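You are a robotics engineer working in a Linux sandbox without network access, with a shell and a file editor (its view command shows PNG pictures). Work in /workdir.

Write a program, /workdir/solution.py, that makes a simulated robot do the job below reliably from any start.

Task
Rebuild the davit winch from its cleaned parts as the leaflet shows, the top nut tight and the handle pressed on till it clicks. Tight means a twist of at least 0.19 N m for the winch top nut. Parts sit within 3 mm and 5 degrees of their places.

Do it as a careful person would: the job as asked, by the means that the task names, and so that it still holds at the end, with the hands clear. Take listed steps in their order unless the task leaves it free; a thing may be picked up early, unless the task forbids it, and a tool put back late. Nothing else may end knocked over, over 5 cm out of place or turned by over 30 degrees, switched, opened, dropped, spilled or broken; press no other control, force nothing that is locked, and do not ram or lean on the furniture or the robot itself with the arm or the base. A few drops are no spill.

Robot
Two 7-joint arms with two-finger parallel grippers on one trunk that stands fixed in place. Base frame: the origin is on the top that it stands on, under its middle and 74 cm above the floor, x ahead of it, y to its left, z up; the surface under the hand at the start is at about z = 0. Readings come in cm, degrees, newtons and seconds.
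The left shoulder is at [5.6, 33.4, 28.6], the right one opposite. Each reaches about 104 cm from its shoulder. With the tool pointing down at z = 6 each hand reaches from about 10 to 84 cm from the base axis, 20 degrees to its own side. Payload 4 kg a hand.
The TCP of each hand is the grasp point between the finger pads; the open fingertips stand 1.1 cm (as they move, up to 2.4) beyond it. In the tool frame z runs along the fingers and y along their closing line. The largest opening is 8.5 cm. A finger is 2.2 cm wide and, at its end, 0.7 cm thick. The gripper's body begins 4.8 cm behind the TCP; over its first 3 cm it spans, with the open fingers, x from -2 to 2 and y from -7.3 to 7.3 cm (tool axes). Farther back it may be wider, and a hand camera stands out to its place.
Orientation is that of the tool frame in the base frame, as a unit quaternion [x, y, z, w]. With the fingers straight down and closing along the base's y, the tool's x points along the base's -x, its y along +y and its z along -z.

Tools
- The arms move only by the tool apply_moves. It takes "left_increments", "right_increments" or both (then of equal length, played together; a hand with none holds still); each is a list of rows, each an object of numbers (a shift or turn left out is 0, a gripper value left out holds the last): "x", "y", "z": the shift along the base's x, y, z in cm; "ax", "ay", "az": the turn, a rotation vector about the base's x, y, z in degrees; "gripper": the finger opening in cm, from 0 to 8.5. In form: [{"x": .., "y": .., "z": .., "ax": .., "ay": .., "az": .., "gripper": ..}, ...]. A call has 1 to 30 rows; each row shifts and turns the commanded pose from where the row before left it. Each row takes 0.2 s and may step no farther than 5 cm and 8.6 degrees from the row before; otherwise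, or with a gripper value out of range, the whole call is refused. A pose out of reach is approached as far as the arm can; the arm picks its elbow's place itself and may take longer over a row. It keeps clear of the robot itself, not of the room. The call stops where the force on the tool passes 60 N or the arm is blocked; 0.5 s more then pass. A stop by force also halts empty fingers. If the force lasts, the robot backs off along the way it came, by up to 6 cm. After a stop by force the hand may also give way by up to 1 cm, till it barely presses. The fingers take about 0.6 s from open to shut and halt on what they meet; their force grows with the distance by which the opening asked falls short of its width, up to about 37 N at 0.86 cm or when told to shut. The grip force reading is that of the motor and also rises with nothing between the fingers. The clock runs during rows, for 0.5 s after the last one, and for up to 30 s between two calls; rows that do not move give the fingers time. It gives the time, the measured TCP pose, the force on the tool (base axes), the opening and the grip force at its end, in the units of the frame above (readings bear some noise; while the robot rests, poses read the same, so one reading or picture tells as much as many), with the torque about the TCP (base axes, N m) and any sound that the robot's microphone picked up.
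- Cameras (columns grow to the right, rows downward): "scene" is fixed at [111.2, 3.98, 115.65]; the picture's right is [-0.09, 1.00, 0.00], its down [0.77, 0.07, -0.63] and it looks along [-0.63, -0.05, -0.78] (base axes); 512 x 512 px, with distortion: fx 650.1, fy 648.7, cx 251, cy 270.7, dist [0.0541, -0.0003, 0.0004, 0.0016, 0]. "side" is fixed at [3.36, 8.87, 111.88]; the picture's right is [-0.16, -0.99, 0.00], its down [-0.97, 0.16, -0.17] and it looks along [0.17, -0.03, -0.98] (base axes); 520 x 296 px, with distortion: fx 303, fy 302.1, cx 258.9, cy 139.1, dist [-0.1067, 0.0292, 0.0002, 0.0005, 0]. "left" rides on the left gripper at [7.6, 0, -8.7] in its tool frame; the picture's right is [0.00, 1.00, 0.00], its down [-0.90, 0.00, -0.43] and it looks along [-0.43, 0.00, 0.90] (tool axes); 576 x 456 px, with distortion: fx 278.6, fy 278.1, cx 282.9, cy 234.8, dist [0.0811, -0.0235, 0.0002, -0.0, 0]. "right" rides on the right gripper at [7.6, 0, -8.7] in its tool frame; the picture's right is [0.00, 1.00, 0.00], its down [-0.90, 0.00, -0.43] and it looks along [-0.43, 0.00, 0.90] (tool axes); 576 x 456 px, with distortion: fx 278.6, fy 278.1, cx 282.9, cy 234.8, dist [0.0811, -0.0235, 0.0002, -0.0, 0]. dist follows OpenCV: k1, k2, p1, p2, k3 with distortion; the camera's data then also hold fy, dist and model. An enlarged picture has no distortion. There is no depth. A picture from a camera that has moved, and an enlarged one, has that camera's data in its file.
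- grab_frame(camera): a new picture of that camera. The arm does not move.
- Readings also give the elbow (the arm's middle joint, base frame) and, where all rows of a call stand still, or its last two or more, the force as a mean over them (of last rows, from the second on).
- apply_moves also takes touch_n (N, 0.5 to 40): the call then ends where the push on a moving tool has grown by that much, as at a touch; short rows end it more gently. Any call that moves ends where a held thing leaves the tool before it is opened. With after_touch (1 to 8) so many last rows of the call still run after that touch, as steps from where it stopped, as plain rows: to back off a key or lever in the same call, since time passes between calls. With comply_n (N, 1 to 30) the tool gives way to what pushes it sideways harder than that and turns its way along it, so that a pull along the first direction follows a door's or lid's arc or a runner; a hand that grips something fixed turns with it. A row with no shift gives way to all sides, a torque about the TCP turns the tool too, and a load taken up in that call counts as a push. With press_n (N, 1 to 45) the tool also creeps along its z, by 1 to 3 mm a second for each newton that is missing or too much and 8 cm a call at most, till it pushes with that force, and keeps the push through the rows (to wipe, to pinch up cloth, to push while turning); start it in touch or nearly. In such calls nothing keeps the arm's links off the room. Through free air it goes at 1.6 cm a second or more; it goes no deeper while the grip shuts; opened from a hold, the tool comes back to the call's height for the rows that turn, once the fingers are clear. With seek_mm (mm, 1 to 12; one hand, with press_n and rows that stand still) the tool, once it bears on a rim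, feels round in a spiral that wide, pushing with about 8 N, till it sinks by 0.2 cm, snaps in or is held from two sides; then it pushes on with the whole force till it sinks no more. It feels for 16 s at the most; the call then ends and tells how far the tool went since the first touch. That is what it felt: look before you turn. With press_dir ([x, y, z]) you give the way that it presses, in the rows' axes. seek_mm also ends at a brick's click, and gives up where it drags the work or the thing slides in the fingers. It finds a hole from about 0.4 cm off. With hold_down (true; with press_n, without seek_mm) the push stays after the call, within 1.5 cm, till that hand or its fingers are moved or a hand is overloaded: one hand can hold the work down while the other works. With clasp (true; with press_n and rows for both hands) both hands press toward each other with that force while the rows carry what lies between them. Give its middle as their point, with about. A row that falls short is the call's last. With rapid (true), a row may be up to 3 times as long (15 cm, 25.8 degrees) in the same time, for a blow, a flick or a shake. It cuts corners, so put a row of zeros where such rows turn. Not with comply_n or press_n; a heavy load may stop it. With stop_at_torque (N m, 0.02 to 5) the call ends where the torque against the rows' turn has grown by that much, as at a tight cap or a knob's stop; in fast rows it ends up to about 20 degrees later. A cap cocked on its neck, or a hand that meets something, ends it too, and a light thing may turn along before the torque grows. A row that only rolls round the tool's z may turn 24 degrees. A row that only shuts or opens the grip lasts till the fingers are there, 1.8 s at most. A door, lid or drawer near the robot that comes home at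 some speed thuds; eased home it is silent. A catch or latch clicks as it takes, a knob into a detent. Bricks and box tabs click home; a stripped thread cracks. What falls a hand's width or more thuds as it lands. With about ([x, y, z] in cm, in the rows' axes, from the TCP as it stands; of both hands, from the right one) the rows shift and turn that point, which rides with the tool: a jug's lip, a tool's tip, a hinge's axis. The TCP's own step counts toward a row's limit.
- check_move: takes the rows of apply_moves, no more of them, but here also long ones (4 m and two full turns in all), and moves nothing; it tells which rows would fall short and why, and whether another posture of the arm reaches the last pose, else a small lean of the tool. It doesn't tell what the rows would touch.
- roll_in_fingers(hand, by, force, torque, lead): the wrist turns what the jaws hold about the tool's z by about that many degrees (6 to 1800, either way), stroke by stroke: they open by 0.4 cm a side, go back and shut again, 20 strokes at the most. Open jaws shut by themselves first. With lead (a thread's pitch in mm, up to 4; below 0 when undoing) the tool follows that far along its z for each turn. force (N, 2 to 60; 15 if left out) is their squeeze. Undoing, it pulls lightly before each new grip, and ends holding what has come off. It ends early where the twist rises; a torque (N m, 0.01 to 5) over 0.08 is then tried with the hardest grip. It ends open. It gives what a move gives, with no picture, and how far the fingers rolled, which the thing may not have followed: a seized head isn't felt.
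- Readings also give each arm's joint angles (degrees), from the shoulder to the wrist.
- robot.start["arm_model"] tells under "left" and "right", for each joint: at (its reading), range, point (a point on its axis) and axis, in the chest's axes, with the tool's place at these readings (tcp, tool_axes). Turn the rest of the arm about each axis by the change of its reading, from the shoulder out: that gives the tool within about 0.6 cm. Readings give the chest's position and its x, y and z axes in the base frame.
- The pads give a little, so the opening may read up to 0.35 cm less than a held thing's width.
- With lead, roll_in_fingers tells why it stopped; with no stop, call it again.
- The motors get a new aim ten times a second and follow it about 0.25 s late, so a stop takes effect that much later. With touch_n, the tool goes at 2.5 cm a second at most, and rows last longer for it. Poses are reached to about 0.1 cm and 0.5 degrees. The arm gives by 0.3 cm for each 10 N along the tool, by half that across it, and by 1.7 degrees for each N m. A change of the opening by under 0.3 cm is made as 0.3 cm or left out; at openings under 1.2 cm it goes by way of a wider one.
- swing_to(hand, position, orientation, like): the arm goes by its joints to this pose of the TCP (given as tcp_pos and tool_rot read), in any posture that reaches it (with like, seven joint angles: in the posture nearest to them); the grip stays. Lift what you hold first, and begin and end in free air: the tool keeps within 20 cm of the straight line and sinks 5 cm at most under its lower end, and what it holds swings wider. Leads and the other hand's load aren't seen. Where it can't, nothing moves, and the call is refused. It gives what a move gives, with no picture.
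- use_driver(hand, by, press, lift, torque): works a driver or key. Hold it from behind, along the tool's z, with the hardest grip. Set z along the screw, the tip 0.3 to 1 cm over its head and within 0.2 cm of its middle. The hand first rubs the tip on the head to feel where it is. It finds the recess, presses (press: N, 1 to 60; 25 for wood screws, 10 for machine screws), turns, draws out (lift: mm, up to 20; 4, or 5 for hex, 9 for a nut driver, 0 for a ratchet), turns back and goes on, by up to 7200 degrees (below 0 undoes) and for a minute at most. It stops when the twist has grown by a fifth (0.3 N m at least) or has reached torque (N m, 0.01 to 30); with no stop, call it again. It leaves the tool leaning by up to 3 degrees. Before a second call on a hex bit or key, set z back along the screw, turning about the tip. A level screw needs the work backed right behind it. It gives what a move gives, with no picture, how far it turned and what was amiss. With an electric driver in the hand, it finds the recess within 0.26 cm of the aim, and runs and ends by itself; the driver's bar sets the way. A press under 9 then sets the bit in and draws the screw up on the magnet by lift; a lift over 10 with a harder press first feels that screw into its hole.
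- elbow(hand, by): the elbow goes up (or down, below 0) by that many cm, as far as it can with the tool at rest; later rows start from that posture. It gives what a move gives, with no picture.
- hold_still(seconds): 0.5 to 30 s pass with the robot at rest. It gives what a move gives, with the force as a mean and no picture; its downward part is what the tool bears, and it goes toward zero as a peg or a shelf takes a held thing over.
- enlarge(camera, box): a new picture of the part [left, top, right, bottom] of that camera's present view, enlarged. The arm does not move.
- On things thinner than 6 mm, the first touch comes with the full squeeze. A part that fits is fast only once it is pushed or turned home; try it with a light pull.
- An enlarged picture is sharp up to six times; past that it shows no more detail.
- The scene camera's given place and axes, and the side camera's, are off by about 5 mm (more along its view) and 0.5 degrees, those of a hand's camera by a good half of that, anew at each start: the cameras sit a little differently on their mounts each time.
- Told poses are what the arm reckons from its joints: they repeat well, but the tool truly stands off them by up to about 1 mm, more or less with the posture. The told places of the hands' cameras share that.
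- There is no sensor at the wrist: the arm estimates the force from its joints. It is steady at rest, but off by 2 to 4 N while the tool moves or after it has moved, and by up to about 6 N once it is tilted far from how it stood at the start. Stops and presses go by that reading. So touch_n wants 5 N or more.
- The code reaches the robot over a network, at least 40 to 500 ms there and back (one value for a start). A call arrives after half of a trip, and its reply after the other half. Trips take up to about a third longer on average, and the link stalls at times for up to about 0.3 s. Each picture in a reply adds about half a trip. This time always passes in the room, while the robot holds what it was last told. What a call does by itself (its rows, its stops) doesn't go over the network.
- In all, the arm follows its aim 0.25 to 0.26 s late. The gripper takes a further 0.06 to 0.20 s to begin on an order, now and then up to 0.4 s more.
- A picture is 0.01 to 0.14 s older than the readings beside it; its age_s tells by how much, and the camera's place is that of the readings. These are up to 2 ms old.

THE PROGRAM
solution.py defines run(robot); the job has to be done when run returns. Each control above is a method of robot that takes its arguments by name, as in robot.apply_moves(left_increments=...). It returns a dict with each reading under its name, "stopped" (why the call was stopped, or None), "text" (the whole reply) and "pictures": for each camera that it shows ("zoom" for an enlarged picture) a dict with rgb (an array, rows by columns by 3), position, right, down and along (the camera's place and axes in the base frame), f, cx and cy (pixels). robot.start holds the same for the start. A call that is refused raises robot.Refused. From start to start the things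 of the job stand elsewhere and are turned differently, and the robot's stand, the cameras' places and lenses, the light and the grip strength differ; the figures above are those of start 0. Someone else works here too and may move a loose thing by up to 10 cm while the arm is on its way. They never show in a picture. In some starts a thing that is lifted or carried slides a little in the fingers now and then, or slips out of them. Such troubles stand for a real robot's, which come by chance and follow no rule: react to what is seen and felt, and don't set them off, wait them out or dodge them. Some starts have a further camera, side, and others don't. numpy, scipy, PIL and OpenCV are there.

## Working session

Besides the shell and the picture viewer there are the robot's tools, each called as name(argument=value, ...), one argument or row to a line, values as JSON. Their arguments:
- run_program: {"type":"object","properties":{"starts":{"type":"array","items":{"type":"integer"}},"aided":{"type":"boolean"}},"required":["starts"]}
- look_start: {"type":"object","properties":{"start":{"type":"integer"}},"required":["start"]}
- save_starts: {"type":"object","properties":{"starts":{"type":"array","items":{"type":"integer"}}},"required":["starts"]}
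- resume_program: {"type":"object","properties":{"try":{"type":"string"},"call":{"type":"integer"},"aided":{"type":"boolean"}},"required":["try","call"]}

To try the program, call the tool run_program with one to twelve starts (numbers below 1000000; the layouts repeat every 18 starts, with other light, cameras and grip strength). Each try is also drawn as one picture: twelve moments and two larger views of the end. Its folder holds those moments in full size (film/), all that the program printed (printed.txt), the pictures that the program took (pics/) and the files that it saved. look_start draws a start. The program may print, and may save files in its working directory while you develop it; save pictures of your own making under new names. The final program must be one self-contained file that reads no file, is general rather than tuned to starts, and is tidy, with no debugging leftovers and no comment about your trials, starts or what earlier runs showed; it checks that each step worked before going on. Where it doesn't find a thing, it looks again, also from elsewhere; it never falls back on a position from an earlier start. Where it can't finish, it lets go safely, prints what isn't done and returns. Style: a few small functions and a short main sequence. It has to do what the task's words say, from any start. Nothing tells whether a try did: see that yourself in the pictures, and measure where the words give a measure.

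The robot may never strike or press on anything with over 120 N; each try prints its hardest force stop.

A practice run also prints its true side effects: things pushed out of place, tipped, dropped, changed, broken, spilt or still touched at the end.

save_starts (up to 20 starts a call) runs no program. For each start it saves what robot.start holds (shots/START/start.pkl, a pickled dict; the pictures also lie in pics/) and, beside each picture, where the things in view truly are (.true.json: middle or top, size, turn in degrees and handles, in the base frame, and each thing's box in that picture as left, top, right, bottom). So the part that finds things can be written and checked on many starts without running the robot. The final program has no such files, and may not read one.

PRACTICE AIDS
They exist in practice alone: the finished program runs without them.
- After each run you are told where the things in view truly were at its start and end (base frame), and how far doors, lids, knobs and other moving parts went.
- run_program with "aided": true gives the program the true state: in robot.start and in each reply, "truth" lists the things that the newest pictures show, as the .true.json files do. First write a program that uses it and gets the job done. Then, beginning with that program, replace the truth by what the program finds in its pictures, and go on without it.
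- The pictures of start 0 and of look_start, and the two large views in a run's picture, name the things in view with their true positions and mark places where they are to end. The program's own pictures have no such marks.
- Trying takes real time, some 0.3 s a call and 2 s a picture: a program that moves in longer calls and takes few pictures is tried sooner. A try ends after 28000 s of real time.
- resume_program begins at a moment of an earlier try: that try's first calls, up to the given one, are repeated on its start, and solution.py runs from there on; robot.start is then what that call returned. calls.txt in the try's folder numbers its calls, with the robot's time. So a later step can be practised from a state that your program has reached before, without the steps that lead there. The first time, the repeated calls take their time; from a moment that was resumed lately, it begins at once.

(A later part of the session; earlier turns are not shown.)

```bash
cd /workdir && cat src/30_views.py src/40_arms.py
```

```text
# ---------------------------------------------------------------- pictures

MARGIN = 185


def grain(colours):
    """The edges of an image as complex numbers: twice their normal's angle, and a size that tends to 1."""
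    slope = cv2.Sobel(colours, -1, 0, 1) / 4 + 1j * cv2.Sobel(colours, -1, 1, 0) / 4
    floor = 6 + 0.08 * colours.mean(2)
    return (slope ** 2).sum(2) / ((abs(slope) ** 2).sum(2) + floor ** 2)


class View:
    """An enlarged picture of a hand camera, with the shapes that stand in its way."""

    def __init__(self, arm, picture):
        self.arm = arm
        self.image = cv2.GaussianBlur(picture["rgb"].astype(np.float32), (0, 0), 0.8)
        self.size = np.array(self.image.shape[1::-1])
        self.focal, self.centre = picture["f"], np.array([picture["cx"], picture["cy"]])
        self.told = shift(*picture["position"])
        axes = np.array([picture["right"], picture["down"], picture["along"]])
        self.told[:3, :3] = Rotation.from_matrix(axes.T).as_matrix()
        fingers = Shape([solid for spans in finger_boxes(arm.opening) for solid in box(*spans)], spacing=5)
        self.screens = [(fingers, arm.pose)]
        self.cover([])

    @property
    def camera(self):
        return self.told @ self.arm.mount

    @property
    def eye(self):
        return self.camera[:3, 3]

    def project(self, points):
        local = apply(inv(self.camera), points)
        return local[..., :2] / local[..., 2:].clip(1) * self.focal + self.centre

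    def ground(self, pixel, z):
        """The point at that height which a pixel shows."""
        ray = self.camera[:3, :3] @ np.r_[(pixel - self.centre) / self.focal, 1]
        return self.eye + ray * (z - self.eye[2]) / min(ray[2], -0.1)

    def pixel(self, point):
        """The size of a pixel at that point."""
        return apply(inv(self.camera), point)[2] / self.focal

    def shows(self, points):
        pixels = self.project(points)
        seen = ((pixels > 3) & (pixels < self.size - 4)).all(1)
        for shape, pose in self.screens:
            seen &= ~shape.hides(apply(inv(pose), points), apply(inv(pose), self.eye))
        return seen

    def sample(self, pixels):
        return cv2.remap(self.image, pixels.astype(np.float32), None, cv2.INTER_LINEAR, borderMode=cv2.BORDER_REPLICATE)

    def cover(self, things):
        """Leave these placed shapes out of all searching."""
        free = np.ones(self.size[::-1], np.uint8)
        for shape, pose in things:
            for solid in shape.solids:
                cv2.fillConvexPoly(free, cv2.convexHull(self.project(apply(pose, np.vstack(solid))).astype(np.int32)), 0)
        self.free, self.maps = cv2.erode(free, np.ones((9, 9)), borderValue=0), {}

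    @cached_property
    def grid(self):
        """The x and y of the cells of a map of the tray's plane that covers the picture."""
        corners = np.array([self.ground(self.size * corner, TRAY_TOP)[:2] for corner in product((0, 1), repeat=2)])
        middle = self.ground(self.size / 2, TRAY_TOP)
        cell = np.clip(1.5 * self.pixel(middle), 0.06, 0.15)
        low, high = np.maximum(corners.min(0), middle[:2] - 250 * cell), np.minimum(corners.max(0), middle[:2] + 250 * cell)
        return np.stack(np.meshgrid(*map(np.arange, low, high, (cell, cell)), indexing="ij"), axis=2)

    def edge_map(self, z, slant):
        """How clearly an edge runs at that slant through each cell, if it lies at that height."""
        if z not in self.maps:
            pixels = self.project(np.dstack([self.grid, np.full(self.grid.shape[:2], z)]))
            free = cv2.remap(self.free, pixels.astype(np.float32), None, cv2.INTER_NEAREST)
            self.maps[z] = free * grain(cv2.GaussianBlur(self.sample(pixels), (0, 0), 0.5))
        if (z, slant) not in self.maps:
            match = (-self.maps[z] * np.exp(-2j * np.radians(slant))).real.clip(0).astype(np.float32) ** 2
            self.maps[z, slant] = np.pad(cv2.GaussianBlur(match, (0, 0), 0.6), MARGIN)
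        return self.maps[z, slant]

    def edges_near(self, points, directions, spread):
        """Across each projected edge: its normal, the nearest step in colour, and how clear that is."""
        pixels = self.project(points)
        along = self.project(points + 0.01 * directions) - pixels
        along /= norm(along, axis=1)[:, None] + 1e-9
        across = along[:, ::-1] * (1, -1)
        offsets = np.arange(-np.ceil(3 * spread) - 2, np.ceil(3 * spread) + 2.1, 0.5)
        line = pixels[:, None] + offsets[:, None] * across[:, None]
        left, middle, right = (self.sample(line + k * along[:, None]) for k in (-1, 0, 1))
        colours = (left + middle + right) / 3
        steps = norm(colours[:, 4:] - colours[:, :-4], axis=2)
        before, step, after = steps[:, :-2], steps[:, 1:-1], steps[:, 2:]
        peak = (step > before) & (step >= after)
        places = offsets[3:-3] + 0.25 * peak * (before - after) / np.minimum(before + after - 2 * step, -1e-6)
        floor = np.hypot(5 + 0.06 * colours.mean(2), 1.5 * norm(left - right, axis=2))[:, 3:-3]
        clear = peak * step ** 2 / (step ** 2 + floor ** 2) * np.exp(-0.5 * (places / spread) ** 2)
        best = np.arange(len(points)), clear.argmax(1)
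        return across, pixels + across * places[best][:, None], clear[best]


def visible_edges(view, shape, pose):
    """The shape's edges in the picture, in its own frame, and their share of all its edges."""
    points, directions, weights = shape.edges(apply(inv(pose), view.eye))
    seen = view.shows(apply(pose, points))
    return points[seen], directions[seen], weights[seen], weights[seen].sum() / weights.sum()


def support(view, shape, pose):
    """How well the picture bears out the shape's edges in all directions, from 0 to 1, and their length."""
    points, directions, weights, share = visible_edges(view, shape, pose)
    if share < 0.1:
        return 0.0, 0.0
    spread = max(1.0, 0.025 / view.pixel(pose[:3, 3]))
    across, _, clear = view.edges_near(apply(pose, points), directions @ pose[:3, :3].T, spread)
    mean = np.average(clear, weights=weights)
    bias = abs(np.average((clear - mean) * (across @ (1, 1j)) ** 2, weights=weights))
    return (mean - bias) * min(1, share / 0.4), weights.sum()


def fit(view, shape, guess, slack, reach=0.15):
    """The pose that lays the shape's edges on the picture's.

    Slack tells how far off the guess may be sideways, in height, in lean and in yaw,
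    and reach how far from it the edges are looked for.
    """
    pose, slack = guess, np.array(slack, float)[[0, 0, 1, 2, 2, 3]]
    widest = max(2.0, reach / view.pixel(guess[:3, 3]))
    for number, spread in enumerate(np.geomspace(widest, 1.0, 7)):
        if number % 3 == 0:
            points, directions, weights, share = visible_edges(view, shape, pose)
        if share < 0.1:
            break
        across, targets, clear = view.edges_near(apply(pose, points), directions @ pose[:3, :3].T, spread)
        for _ in range(3):
            misses = [((view.project(apply(nudge(pose, step), points)) - targets) * across).sum(1)
                      for step in np.vstack([np.zeros(6), 1e-3 * np.eye(6)])]
            slopes = (np.array(misses[1:]) - misses[0]) / 1e-3
            trust = 7 * weights * clear / (spread ** 2 + 4 * misses[0] ** 2)
            normal = (slopes * trust) @ slopes.T + np.diag(slack ** -2)
            pull = (slopes * trust) @ misses[0] + difference(guess, pose) / slack ** 2
            pose = nudge(pose, -np.linalg.solve(normal, pull))
    return pose


def search(view, shape, rest, period, level):
    """The two likeliest poses, with their scores, of a shape that rests in this way on that level."""
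    corners = apply(rest, shape.corners)
    low, high = corners.min(0), corners.max(0)
    rest = shift(*-(low + high)[:2] / 2, level - low[2]) @ rest
    points, directions, weights = shape.edges(apply(inv(rest), (0, 0, 300)))
    picks = np.searchsorted(np.cumsum(weights), (np.arange(100) + 0.5) / 100 * weights.sum())
    points, directions = apply(rest, points[picks]), directions[picks] @ rest[:2, :3].T @ (1, 1j)
    (rows, columns, _), cell = view.grid.shape, view.grid[1, 0, 0] - view.grid[0, 0, 0]
    turns = np.exp(2j * np.radians(np.arange(0, 180, 15))).astype(np.complex64)
    best, best_yaw = np.zeros((2, rows, columns), np.float32)
    for yaw in np.arange(0, period, min(period / 3, 10, 500 * cell / norm((high - low)[:2]))) if period else [0]:
        slants = np.round((np.angle(directions, deg=True) + yaw) / 15).astype(int) % 12
        sums = np.zeros((12, rows, columns), np.float32)
        for (x, y, z), slant in zip(apply(turn(z=yaw), points), slants):
            i, j = MARGIN + round(x / cell), MARGIN + round(y / cell)
            sums[slant] += view.edge_map(round(z / 0.4) * 0.4, 15 * slant)[i:i + rows, j:j + columns]
        score = (sums.sum(0) - abs(np.tensordot(turns - turns[slants].mean(), sums, 1))) / 100
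        best_yaw[score > best], best = yaw, np.maximum(best, score)
    peaks = np.argwhere((best >= cv2.dilate(best, np.ones((19, 19)))) & (best > 0))
    peaks = sorted(map(tuple, peaks), key=best.__getitem__)[-2:]
    return [(best[peak], shift(*view.grid[peak]) @ turn(z=best_yaw[peak]) @ rest) for peak in peaks]


def busiest(view):
    """The pixel round which the most edges run in all directions, and their share of its surroundings."""
    edges = grain(view.image)
    edges *= abs(edges) ** 2 * view.free
    spread = 0.8 / view.pixel(view.ground(view.size / 2, TRAY_TOP))
    total, real, imaginary = (cv2.GaussianBlur(part, (0, 0), spread) for part in (abs(edges), edges.real, edges.imag))
    _, share, _, pixel = cv2.minMaxLoc((total - np.hypot(real, imaginary)) * view.free)
    return np.array(pixel), share


# ---------------------------------------------------------------- arms

CAMERA = np.array([7.6, 0, -8.7])
CAMERA_AXES = np.array([[0, 1, 0], [-0.903, 0, -0.43], [-0.43, 0, 0.903]])
CARRY = 22.0


@dataclass
class Load:
    """A part in the hand: its pose there, its width between the pads, and the tool's pose when it was taken."""
    part: Part
    pose: np.ndarray
    width: float
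    origin: np.ndarray


class Arm:
    """One arm with its gripper and camera."""

    def __init__(self, robot, name):
        self.robot, self.name, self.side = robot, name, 1 if name == "left" else -1
        model = robot.start["arm_model"][name]
        joints = np.array(model["point"]) + robot.start["chest position"]
        self.shoulder = np.r_[joints[0, :2], joints[1, 2]]
        self.links = norm(joints[3] - joints[1]), norm(joints[5] - joints[3])
        self.wrist = norm(np.subtract(model["tcp"], model["point"][5]))
        self.lens = robot.start["pictures"][name]
        self.mount, self.aim, self.load = np.eye(4), np.eye(4), None
        self.read(robot.start)

    def read(self, reply):
        self.reply = reply
        self.pose = shift(*reply[self.name + "_tcp_pos"])
        self.pose[:3, :3] = Rotation.from_quat(reply[self.name + "_tool_rot"]).as_matrix()
        self.opening = reply[self.name + "_opening"]
        self.force = np.array(reply[self.name + "_contact_force"])
        self.joints = np.array(reply[self.name + "_joint angles"])

    def posture(self, *tools):
        """The strain of the easiest elbow place for all these tool poses, and the first one's joints."""
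        upper, fore = self.links
        swivels = np.radians(np.arange(-60, 61, 15))[:, None]
        strain, sets = abs(swivels[:, 0]) * 0.5, []
        for tool in tools:
            span = tool[:3, 3] - self.wrist * tool[:3, 2] - self.shoulder
            length = norm(span)
            if not upper - fore < length < upper + fore:
                return np.inf, None
            bend = np.degrees(np.arccos((length ** 2 - upper ** 2 - fore ** 2) / (2 * upper * fore)))
            rise = np.arccos((upper ** 2 + length ** 2 - fore ** 2) / (2 * upper * length))
            ahead = span / length
            up = np.array([0, 0, 1]) - ahead[2] * ahead + (1e-6, 0, 0)
            out = (np.cos(swivels) * up + np.sin(swivels) * np.cross(up, ahead)) / norm(up)
            axis, bone = np.cross(out, ahead), np.cos(rise) * ahead + np.sin(rise) * out
            frame = np.stack([np.cross(axis, bone), axis, bone], axis=2)
            hand = (frame @ turn(y=bend)[:3, :3]).transpose(0, 2, 1) @ (tool @ turn(z=180))[:3, :3]
            joints = np.c_[euler(frame, 2, 90), np.full(len(frame), bend), euler(hand, 0, 125)]
            joints *= (-self.side, 1, self.side, 1, self.side, 1, self.side)
            room = np.array([175, 126, 175, 145, 175, 117, 175]) - abs(joints)
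            room[:, 3] = 2 * np.minimum(room[:, 3], bend - 15)
            jump = abs(joints - sets[0]).max(1) if sets else 0
            strain = strain + (np.maximum(0, 1 - room / 30) ** 2).sum(1) * 2 + np.maximum(0, 1 - abs(joints[:, 5]) / 25)
            strain[(room.min(1) < 4) | (jump > 150)] = np.inf
            sets.append(joints)
        return strain.min(), sets[0][strain.argmin()]

    def rows(self, poses, step):
        rows, start = [], self.pose
        for pose in poses:
            way = difference(start, pose)
            count = int(max(norm(way[:3]) / step, norm(way[3:]) / 8.4)) + 1
            rows += [dict(zip(("x", "y", "z", "ax", "ay", "az"), (way / count).tolist()))] * count
            start = pose
        return rows

    def play(self, rows, **options):
        self.read(self.robot.apply_moves(**{self.name + "_increments": rows}, **options))
        log('    play', self.name, len(rows), options, self.reply['t'], self.pose[:3, 3], self.force, self.opening, self.reply['stopped'])  # DEV
        if self.load and self.opening < 0.5:
            raise Trouble(f"the {self.load.part.kind.name} is not in the fingers")

    def move(self, *poses, step=4.5, **options):
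        """Go straight through the poses; tell whether the last one was reached."""
        rows = self.rows(poses, step)
        for first in range(0, len(rows), 30):
            self.play(rows[first:first + 30], **options)
            if self.reply["stopped"]:
                return False
        miss = difference(self.pose, poses[-1])
        return norm(miss[:3]) < 0.7 and norm(miss[3:]) < 2.5

    def settle(self, pose):
        """Go to a pose close by as exactly as the arm can."""
        for _ in range(4):
            self.move(pose, step=1.5)
            miss = difference(self.pose, pose)
            if norm(miss[:2]) < 0.05 and norm(miss[3:]) < 0.5:
                break

    def grip(self, opening):
        self.play([{"gripper": min(float(opening), 8.5)}])

    def raised(self, tool, more=0):
        """The pose lifted until the hand and its load clear all that stands on the tray."""
        hanging = self.load.pose[2, 3] if self.load else 0
        return at_height(tool, max(tool[2, 3], CARRY + more + max(0, hanging - 3)))

    def rise(self, more=0):
        if self.raised(self.pose, more)[2, 3] > self.pose[2, 3] + 1:
            self.move(self.raised(self.pose, more))

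    def wound_yaw(self, tool, last_joint):
        """The tool's yaw, counted in the turn that this angle of the last joint stands for."""
        span = tool[:2, 3] - self.wrist * tool[:2, 2] - self.shoulder[:2]
        rough = np.degrees(np.arctan2(span[1], span[0])) + self.side * (180 - last_joint)
        return rough + wrap(yaw_of(tool) - rough)

    def route(self, goal, joints):
        """Poses from here to the goal: up, across and down. Long turns are made upright, in the open."""
        yaws = self.wound_yaw(self.pose, self.joints[6]), self.wound_yaw(goal, joints[6])
        start, end = self.raised(self.pose), self.raised(goal)
        if norm(difference(self.pose, goal)[[0, 1, 3, 4, 5]] * (10, 10, 1, 1, 1)) < 25:
            return [at_height(self.pose, max(self.pose[2, 3], goal[2, 3])), goal]
        if abs(yaws[1] - yaws[0]) < 50:
            return [start, end, goal]
        middle = np.array([35, 16 * self.side, 50])
        places = [middle + np.clip(tool[:3, 3] - middle, (-9, -28, -28), (9, 28, 0)) for tool in (start, end)]
        turning = np.linspace(*np.c_[places, yaws], int(abs(yaws[1] - yaws[0]) / 40) + 2)
        return [start, *[shift(x, y, z) @ pointing(yaw, 0) for x, y, z, yaw in turning], end, goal]

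    def travel(self, goal, *onward):
        """Go to a pose above the work, in a posture from which the onward poses can be reached."""
        self.aim = (goal, *onward)[-1]
        strain, joints = self.posture(goal, *onward)
        if strain == np.inf:
            raise Trouble("a pose is out of reach")
        if self.move(*self.route(goal, joints)) and self.can_follow(*onward):
            return
        log('SWING', self.name, goal[:3, 3], self.joints, joints)  # DEV
        if self.reply["stopped"]:
            raise Trouble("the arm met something on its way")
        self.rise(6)
        high = self.raised(goal, 6)
        try:
            self.read(self.robot.swing_to(hand=self.name, position=high[:3, 3].tolist(), like=joints.tolist(),
                                          orientation=Rotation.from_matrix(high[:3, :3]).as_quat().tolist()))
        except self.robot.Refused:
            raise Trouble("the arm cannot swing there") from None
        if not (self.move(goal) and self.can_follow(*onward)):
            raise Trouble("the arm does not get there")

    def park(self):
        spot = shift(34, 50 * self.side, 42) @ pointing(150 * self.side, 0)
        if norm(difference(self.pose, spot)) > 5:
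            self.travel(spot)

    def can_follow(self, *poses):
        return not poses or "fall short" not in self.robot.check_move(
            **{self.name + "_increments": self.rows(poses, 30)[:30]})["text"]

    def rest(self):
        self.read(self.robot.hold_still(seconds=0.5))

    def look(self, point, width):
        """An enlarged picture of about that width around the point."""
        x, y, depth = CAMERA_AXES @ (apply(inv(self.pose), point) - CAMERA)
        lens, ray = self.lens, np.array([x, y]) / depth
        stretch = 1 + lens["dist"][0] * (ray @ ray) + lens["dist"][1] * (ray @ ray) ** 2
        size = np.array(lens["rgb"].shape[1::-1], float)
        half = size / 2 * np.clip(width / depth * lens["f"] / size[0], 1 / 6, 1)
        middle = np.clip(ray * stretch * lens["f"] + (lens["cx"], lens["cy"]), half, size - half)
        reply = self.robot.enlarge(camera=self.name, box=[*(middle - half).tolist(), *(middle + half).tolist()])
        return View(self, reply["pictures"]["zoom"])


def euler(frames, which, limit):
    """Angles about z, y and z, on the branch that keeps one of them within the limit."""
    angles = np.degrees(np.c_[np.arctan2(frames[:, 1, 2], frames[:, 0, 2]), np.arccos(frames[:, 2, 2].clip(-1, 1)),
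                              np.arctan2(frames[:, 2, 1], -frames[:, 2, 0])])
    return np.where(abs(angles[:, [which]]) > limit, wrap(angles * (1, -1, 1) + (180, 0, 180)), angles)


def viewpoint(point, distance, yaw, tilt, inward=5):
    """The tool pose that shows the point at that distance, so many degrees inward of the tool's z."""
    tool = pointing(yaw, tilt)
    ray = np.array([-np.sin(np.radians(inward)), 0, np.cos(np.radians(inward))])
    return shift(*(point - tool[:3, :3] @ (CAMERA + distance * ray))) @ tool
```

```bash
cd /workdir && cat src/45_bench.py src/48_find.py src/50_plan.py
```

```text
# ---------------------------------------------------------------- the bench

TRAY_TOP = 1.2
TRAY_RIM = Shape([solid for side in (1, -1) for solid in box((16.6 * side, 17.4 * side), (-40, 40), (-1.2, 0.6))
                  + box((-17.4, 17.4), (39.15 * side, 40 * side), (-1.2, 0.6))], spacing=0.3)
PLATE_STAND = Shape(rod((1.7, 0), (1.7, 0.9), at=(10, -32)) + rod((0.6, 0.9), (0.6, 2), at=(10, -32)))
LEAFLET = Shape([solid for z in range(0, 30, 3) for solid in box((0, 0.1), (-21, 21), (z, z + 3))], plain=True,
                marks=[np.array([(0, -21, 0), (0, 21, 0), (0, 21, 29.7), (0, -21, 29.7)])], spacing=0.5)
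POST = Shape(rod(*[(4.8, z) for z in range(0, 34, 3)], sides=24), spacing=1)


class Bench:
    """The arms, and all that is known of the things on the table."""

    def __init__(self, robot):
        self.robot, self.arms = robot, [Arm(robot, "left"), Arm(robot, "right")]
        self.arm, self.base, self.parts, self.failures = None, None, [], []
        self.fixtures = [(POST, np.eye(4))] + [(POST, shift(*arm.shoulder[:2])) for arm in self.arms]

    def floor(self, points):
        """The height of the table, the tray, the plate's stand or the pedestal under these points."""
        x, y, _ = apply(inv(self.base), points).T
        levels = [(np.hypot(x, y) < 5.46, 3.17), (np.maximum(abs(x), abs(y)) < 7.5, 2.03),
                  (np.hypot(x - 10, y + 32) < 1.7, 2.1), ((abs(x) < 17) & (abs(y) < 39.6), TRAY_TOP)]
        return np.select(*zip(*levels), 0.0)[()]

    def things(self, without=None):
        """The shapes and poses of everything but that part."""
        return [(PEDESTAL.shape, self.base), (TRAY_RIM, self.base), *self.fixtures,
                *[(part.kind.shape, part.pose) for part in self.parts if part is not without]]

    def cloud(self, without):
        return np.vstack([apply(pose, shape.cloud) for shape, pose in self.things(without) + [(PLATE_STAND, self.base)]])

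    def loose(self, kind):
        return sorted((part for part in self.parts if part.kind is kind and not part.seated), key=lambda part: -part.support)

    def lacks(self, kind):
        return sum(step[0] is kind for step in STEPS) > sum(part.kind is kind for part in self.parts)

    def use(self, arm):
        """Move the other arm out of this one's way."""
        if arm is not self.arm:
            self.arms[arm is self.arms[0]].park()
            self.arm = arm
        return arm


# ---------------------------------------------------------------- finding

SURE = 0.4


def spot_pedestal(view):
    """The pedestal's pose in this picture alone."""
    shape = PEDESTAL.shape
    for _, guess in search(view, shape, np.eye(4), 90, TRAY_TOP)[::-1]:
        pose = fit(view, shape, guess, (1, 1, 2, 3), 0.3)
        pose = max((pose @ turn(z=yaw) for yaw in range(0, 360, 90)), key=lambda pose: support(view, shape, pose))
        log('pedestal', difference(np.eye(4), pose), support(view, shape, pose))  # DEV
        if support(view, shape, pose)[0] > SURE:
            return pose
    raise Trouble("the pedestal is not to be seen")


def calibrate(bench, arm):
    """Work out from three views of the pedestal where it stands, and how this camera sits on its hand."""
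    middle, views = bench.base[:3, 3] + (0, 0, 5), []
    for yaw, tilt in (90, 30), (180, 0), (270, 0):
        bench.use(arm).travel(viewpoint(middle, 29, yaw * arm.side, tilt, 22))
        arm.rest()
        views.append(arm.look(middle, 22))
    poses = [spot_pedestal(view) for view in views]
    marks = [(6, 0, 1), (-6, 0, 1), (0, 6, 1), (0, -6, 1), (0, 0, 15)]
    pixels = [view.project(apply(pose, marks)) for view, pose in zip(views, poses)]

    def misses(values):
        arm.mount = nudge(np.eye(4), values[:6])
        bench.base = shift(*values[6:8], TRAY_TOP) @ turn(z=values[8])
        return np.r_[np.ravel([view.project(apply(bench.base, marks)) for view in views]) - np.ravel(pixels), values[:6]]

    if abs(misses(least_squares(misses, np.r_[np.zeros(6), poses[0][:2, 3], yaw_of(poses[0])]).x)).max() > 4:
        raise Trouble("the views of the pedestal disagree")
    log('calib', arm.name, difference(np.eye(4), arm.mount), difference(np.eye(4), bench.base))  # DEV


def find_leaflet(bench, view):
    """Note where the leaflet stands behind the tray, so as to keep clear of it."""
    poses = [fit(view, LEAFLET, bench.base @ shift(18.55, y, -TRAY_TOP) @ turn(y=27), (1, 0.05, 1, 2), 0.7)
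             for y in np.arange(-25, 25, 1.0)]
    bench.fixtures.append((LEAFLET, max(poses, key=lambda pose: support(view, LEAFLET, pose))))
    log('leaflet', bench.fixtures[-1][1][:3, 3], np.sort([support(view, LEAFLET, pose)[0] for pose in poses])[-8:])  # DEV


def get_bearings(bench):
    """Find the pedestal and the leaflet, and calibrate both cameras."""
    arm = bench.use(bench.arms[1])
    for y, yaw in (0, -180), (-15, -150), (15, -210), (0, -120):
        try:
            point = np.array([42, y, TRAY_TOP])
            arm.travel(viewpoint(point, 45, yaw, 5))
            wide = arm.look(point, 75)
            bench.base = spot_pedestal(arm.look(point - (7, 0, 0), 50))
            calibrate(bench, arm)
            calibrate(bench, bench.arms[0])
            return find_leaflet(bench, wide)
        except Trouble:
            bench.use(arm)
    raise Trouble("the pedestal was not found")


def sighting(view, kind, guess, slack, reach):
    """The part fitted near the guess, after the length of edge that it explains."""
    pose = fit(view, kind.shape, guess, slack, reach)
    quality, length = support(view, kind.shape, pose)
    return (quality - 0.2) * length, Part(kind, pose, quality)


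def identify(bench, view, point, kinds, known=None):
    """The part of these kinds that best explains a picture round the point, or None."""
    view.cover(bench.things(known))
    level, flat = bench.floor(point), []
    guesses = [(score, kind, pose) for kind in kinds
               for rest, period in [(np.eye(4), kind.period)] + [(rest, 360) for rest in kind.lying]
               for score, pose in search(view, kind.shape, rest, period, level)]
    for _, kind, pose in sorted(guesses, key=lambda guess: guess[0])[-8:]:
        middle = apply(pose, kind.shape.middle)
        lowered = view.ground(view.project(middle), middle[2] + bench.floor(middle) - level)
        flat.append(sighting(view, kind, shift(*(lowered - middle)) @ pose, (1, 0.02, 0.3, 10), 0.15))
    flat = sorted(flat, key=lambda found: found[0])[-3:]
    starts = [(part.kind, shift(*part.middle) @ turn(*lean) @ shift(*-part.middle) @ part.pose)
              for _, part in flat for lean in ((0, 0), (16, 0), (-16, 0), (0, 16), (0, -16))]
    starts += [(known.kind, known.pose)] if known else []
    leaning = [sighting(view, kind, pose, (1, 0.5, 15, 10), 0.2) for kind, pose in starts]
    _, part = max(flat + [(0.85 * evidence, part) for evidence, part in leaning], key=lambda found: found[0], default=(0, None))
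    log_found(bench, view, point, flat, leaning, part)  # DEV
    return part if part and part.support > SURE else None


def scan(bench, arm, view, least):
    """Bring what is known of the loose parts in this picture up to date."""
    for part in [part for part in bench.parts if not part.seated and view.shows(part.middle[None])[0]]:
        if sighting(view, part.kind, part.pose, (0.2, 0.1, 1, 5), 0.1)[1].support < 0.25:
            bench.parts.remove(part)
    for kind in filter(bench.lacks, BIG_KINDS):
        view.cover(bench.things())
        guesses = [guess for rest, period in [(np.eye(4), kind.period)] + [(rest, 360) for rest in kind.lying]
                   for guess in search(view, kind.shape, rest, period, TRAY_TOP)]
        score, pose = max(guesses, key=lambda guess: guess[0], default=(0, None))
        if score > 1.5 * least:
            point = apply(pose, kind.shape.middle)
            bench.parts += filter(None, [identify(bench, arm.look(point, max(kind.shape.size) + 8), point, [kind])])
    tried = []
    while len(tried) < 14 and any(map(bench.lacks, SMALL_KINDS)):
        view.cover(bench.things() + tried)
        pixel, share = busiest(view)
        if share < least:
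            break
        point = view.ground(pixel, TRAY_TOP + 1)
        bench.parts += filter(None, [identify(bench, arm.look(point, 11), point, SMALL_KINDS)])
        tried.append((SMALL_GEAR.shape, shift(*point[:2], TRAY_TOP)))


def survey(bench, wanted, near, least=0.1, yaw=180):
    """Look over the table, beginning near that point, until no part of the wanted kinds is lacking."""
    cells = [(apply(bench.base, (x, y, 0)), tilt) for x, tilt in ((9, 5), (-15, -10)) for y in (31, 0, -31)]
    for point, tilt in sorted(cells, key=lambda cell: norm(cell[0] - near)):
        if not any(map(bench.lacks, wanted)):
            break
        across = point[1] - bench.base[1, 3]
        arm = bench.use(bench.arm if abs(across) < 15 else bench.arms[int(across < 0)])
        arm.travel(viewpoint(point, 40, yaw * arm.side, tilt))
        arm.rest()
        scan(bench, arm, arm.look(point, 41), least)


# ---------------------------------------------------------------- planning

PLAY, STEEPEST, HOVER = 0.75, 63, shift(z=6)


@dataclass
class Hold:
    """A way to hold a part: one of its equal poses, the tool's pose, the width between the pads, and a cost."""
    pose: np.ndarray
    tool: np.ndarray
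    width: float
    cost: float


@dataclass
class Plan:
    cost: float
    arm: Arm
    part: Part
    hold: Hold
    goal: np.ndarray
    direct: bool = False

    @property
    def grasp(self):
        return inv(self.hold.pose) @ self.hold.tool


def pads_at(point, width, tilt):
    """The tilted tool that has the lowest point of its pads at this point when they hold that width."""
    return shift(*point) @ pointing(0, tilt) @ shift(1.1 * np.sign(tilt), 0, -finger_reach(width))


def firm_holds(kind, pose):
    """The ways to hold a standing part for fitting it."""
    x, y, z = kind.grip
    yaws = kind.yaws or np.arange(0, 360, kind.period if 0 < kind.period < 30 else 15)
    return [Hold(pose, pose @ shift(x, y) @ turn(z=yaw) @ pads_at((back, 0, z), kind.width, tilt), kind.width, tilt / 120 + back)
            for yaw, tilt, back in product(yaws, kind.tilts, (0, 0.3))]


def righting_holds(kind, pose, floor):
    """The ways to hold a lying part so that it can be stood up."""
    point = np.array((15, 0, 3.5) if kind is HANDLE else kind.grip) - (0, 0, 0.15)
    depth = min(0.4, apply(pose, kind.shape.middle)[2] - floor - 0.53)
    poses = [pose] if kind is HANDLE else [pose, pose @ shift(z=kind.shape.size[2]) @ turn(x=180)]
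    return [Hold(pose, pose @ shift(*point - depth * pose[2, :3]) @ turn(z=np.angle(pose[2, :2] @ (1, 1j), deg=True))
                 @ pads_at((0, 0, 0), kind.width, 80), kind.width, 0) for pose in poses]


def rough_holds(kind, pose, floor):
    """The ways to pinch a part just as it lies, good enough to carry it."""
    core = apply(pose, kind.shape.corners if kind in SMALL_KINDS else circle(kind.width / 2, kind.grip[2] + 0.45))
    holds = []
    for yaw in range(0, 360, 15):
        x, y, z = apply(turn(z=-yaw), core).T
        width = np.ptp(y)
        starts, ends = np.array([(x[side].min(), x[side].max()) for side in (y < y.min() + 0.08, y > y.max() - 0.08)]).T
        skew = max(0, starts.max() - ends.min()) / width
        for tilt, offset, depth in product((0, 10, -10, 20, -20, 35), (0, -0.5, 0.5, -0.85, 0.85), (0.45, 0.2 if lean_of(pose) > 45 else -0.1)):
            height = max((z.min() + z.max()) / 2 - depth, floor + 0.2)
            tips = shift((starts.max() + ends.min()) / 2 + offset, y.min() + width / 2, height) @ pointing(0, tilt)
            cost = 5 * skew + abs(tilt) / 60 + 2 * offset ** 2 - depth
            holds += [Hold(pose, turn(z=yaw) @ tips @ shift(z=-finger_reach(width)), width, cost)] * int(skew < 0.5)
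    return holds


def equal_poses(kind, pose):
    return [pose @ turn(z=yaw) for yaw in np.arange(0, 360, kind.period or 15)]


def placing(kind, target, grasp):
    """The tool's pose that sets a part on the target; one that is held from its side comes down on an edge."""
    tool = target @ grasp
    if 180 - lean_of(tool) < STEEPEST:
        return tool
    tool = shift(*tool[:3, 3]) @ pointing(yaw_of(tool), STEEPEST)
    return shift(z=target[2, 3] - apply(tool @ inv(grasp), kind.shape.corners)[:, 2].min()) @ tool


class Planner:
    """Works out how one part can be moved among all the other things."""

    def __init__(self, bench, part):
        self.bench, self.part, self.kind = bench, part, part.kind
        self.cloud, self.efforts = bench.cloud(part), {}

    def crowding(self, tool, grasp, width):
        """How near the hand comes to things while its fingers close on that width; infinite if it hits them."""
        spans = np.sort([*finger_boxes(width), *finger_boxes(width + PLAY), *HAND_BOXES], axis=2)
        fingers = np.arange(len(spans)) < len(spans) - len(HAND_BOXES)
        corners = apply(tool, [corner for span in spans for corner in product(*span)])
        heights = (corners[:, 2] - self.bench.floor(corners)).reshape(-1, 8).min(1)
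        own = apply(inv(grasp), self.kind.shape.cloud)
        near = np.vstack([apply(inv(tool), self.cloud), own[abs(own[:, 1]) > width / 2 + 0.3]])
        near = near[((near > spans[..., 0].min(0) - 2) & (near < spans[..., 1].max(0) + 2)).all(1), None]
        outside = np.maximum(spans[..., 0] - near, near - spans[..., 1]).clip(0)
        gaps = np.minimum(np.sqrt((outside ** 2).sum(2).min(0, initial=99)), heights + 0.1)
        tight, close = gaps[fingers].min(), gaps[~fingers].min()
        if tight < 0.1 or close < 0.4:
            return np.inf
        return 4 * max(0, 1 - tight / 0.6) ** 2 + 3 * max(0, 1 - close / 2) ** 2

    def effort(self, arm, tool, hold):
        key = arm, *tool.round(2).ravel()
        if key not in self.efforts:
            strain = arm.posture(tool, at_height(tool, max(CARRY, tool[2, 3] + 8)))[0]
            strain += sum(2 for other, failed in self.bench.failures if other is arm and norm(difference(tool, failed)) < 8)
            self.efforts[key] = strain + (strain < np.inf and self.crowding(tool, inv(hold.pose) @ hold.tool, hold.width))
        return self.efforts[key]

    def easiest(self, holds, targets):
        """The easiest plan with one of these holds that ends on one of the targets, or None."""
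        picks = [(self.effort(arm, hold.tool, hold) + hold.cost + 0.5 * (arm is not self.bench.arm)
                  + min(1, norm(difference(arm.pose, HOVER @ hold.tool)) / 30), arm, hold)
                 for arm, hold in product(self.bench.arms, holds if targets else [])]
        best = Plan(np.inf, None, self.part, None, None)
        for cost, arm, hold in sorted(picks, key=lambda pick: pick[0]):
            grasp = inv(hold.pose) @ hold.tool
            for target in targets * int(cost < best.cost):
                place = placing(self.kind, target, grasp)
                total = cost + self.effort(arm, place, hold) + abs(wrap(yaw_of(place) - yaw_of(hold.tool))) / 360
                if total < best.cost:
                    best = Plan(total, arm, self.part, hold, place @ inv(grasp))
        return best if best.arm else None

    def to_seat(self, pose, seat):
        if lean_of(pose) < 45:
            return self.easiest(firm_holds(self.kind, pose), equal_poses(self.kind, seat))
        return None

    def aside(self, seat):
        """A plan that stands the part on a free place from which it can be fitted, or at least lays it there."""
        kind, pose, middle = self.kind, self.part.pose, self.part.middle
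        floor, others = self.bench.floor(middle), cKDTree(self.cloud[:, :2])
        spots = [self.bench.base @ shift(x, y) for x in range(-10, 13, 2) for y in range(-32, 33, 2)]
        spots.sort(key=lambda spot: 0.04 * norm(spot[:3, 3] - middle) - min(7, others.query(spot[:2, 3])[0]))
        lying = shift(*-middle[:2], -apply(pose, kind.shape.corners)[:, 2].min()) @ pose
        ways = [(righting_holds(kind, pose, floor), shift(*-kind.shape.middle[:2]))] * int(lean_of(pose) > 45)
        for (holds, rest), spot in product(ways + [(rough_holds(kind, pose, floor), lying)], spots[:60:10]):
            targets = [spot @ turn(z=yaw) @ rest for yaw in range(0, 360, 30)]
            targets = [target for target in targets if others.query(apply(target, kind.shape.cloud)[:, :2])[0].min() > 1.2]
            if lean_of(rest) < 45:
                onward = [self.to_seat(target, seat) for target in targets[:12 if kind.yaws else 1]]
                targets = [target for target, plan in zip(targets, onward * 12) if plan]
            plan = self.easiest(holds, targets)
            if plan:
                return plan
        return None


def choose(bench, kind, seat):
    """The best plan for a loose part of this kind: straight to the seat if possible."""
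    planners = [Planner(bench, part) for part in bench.loose(kind)]
    direct = [plan for plan in (planner.to_seat(planner.part.pose, seat) for planner in planners) if plan]
    plans = direct or [plan for plan in (planner.aside(seat) for planner in planners) if plan]
    if not plans:
        raise Trouble(f"no {kind.name} is within reach")
    return replace(min(plans, key=lambda plan: plan.cost), direct=bool(direct))
```

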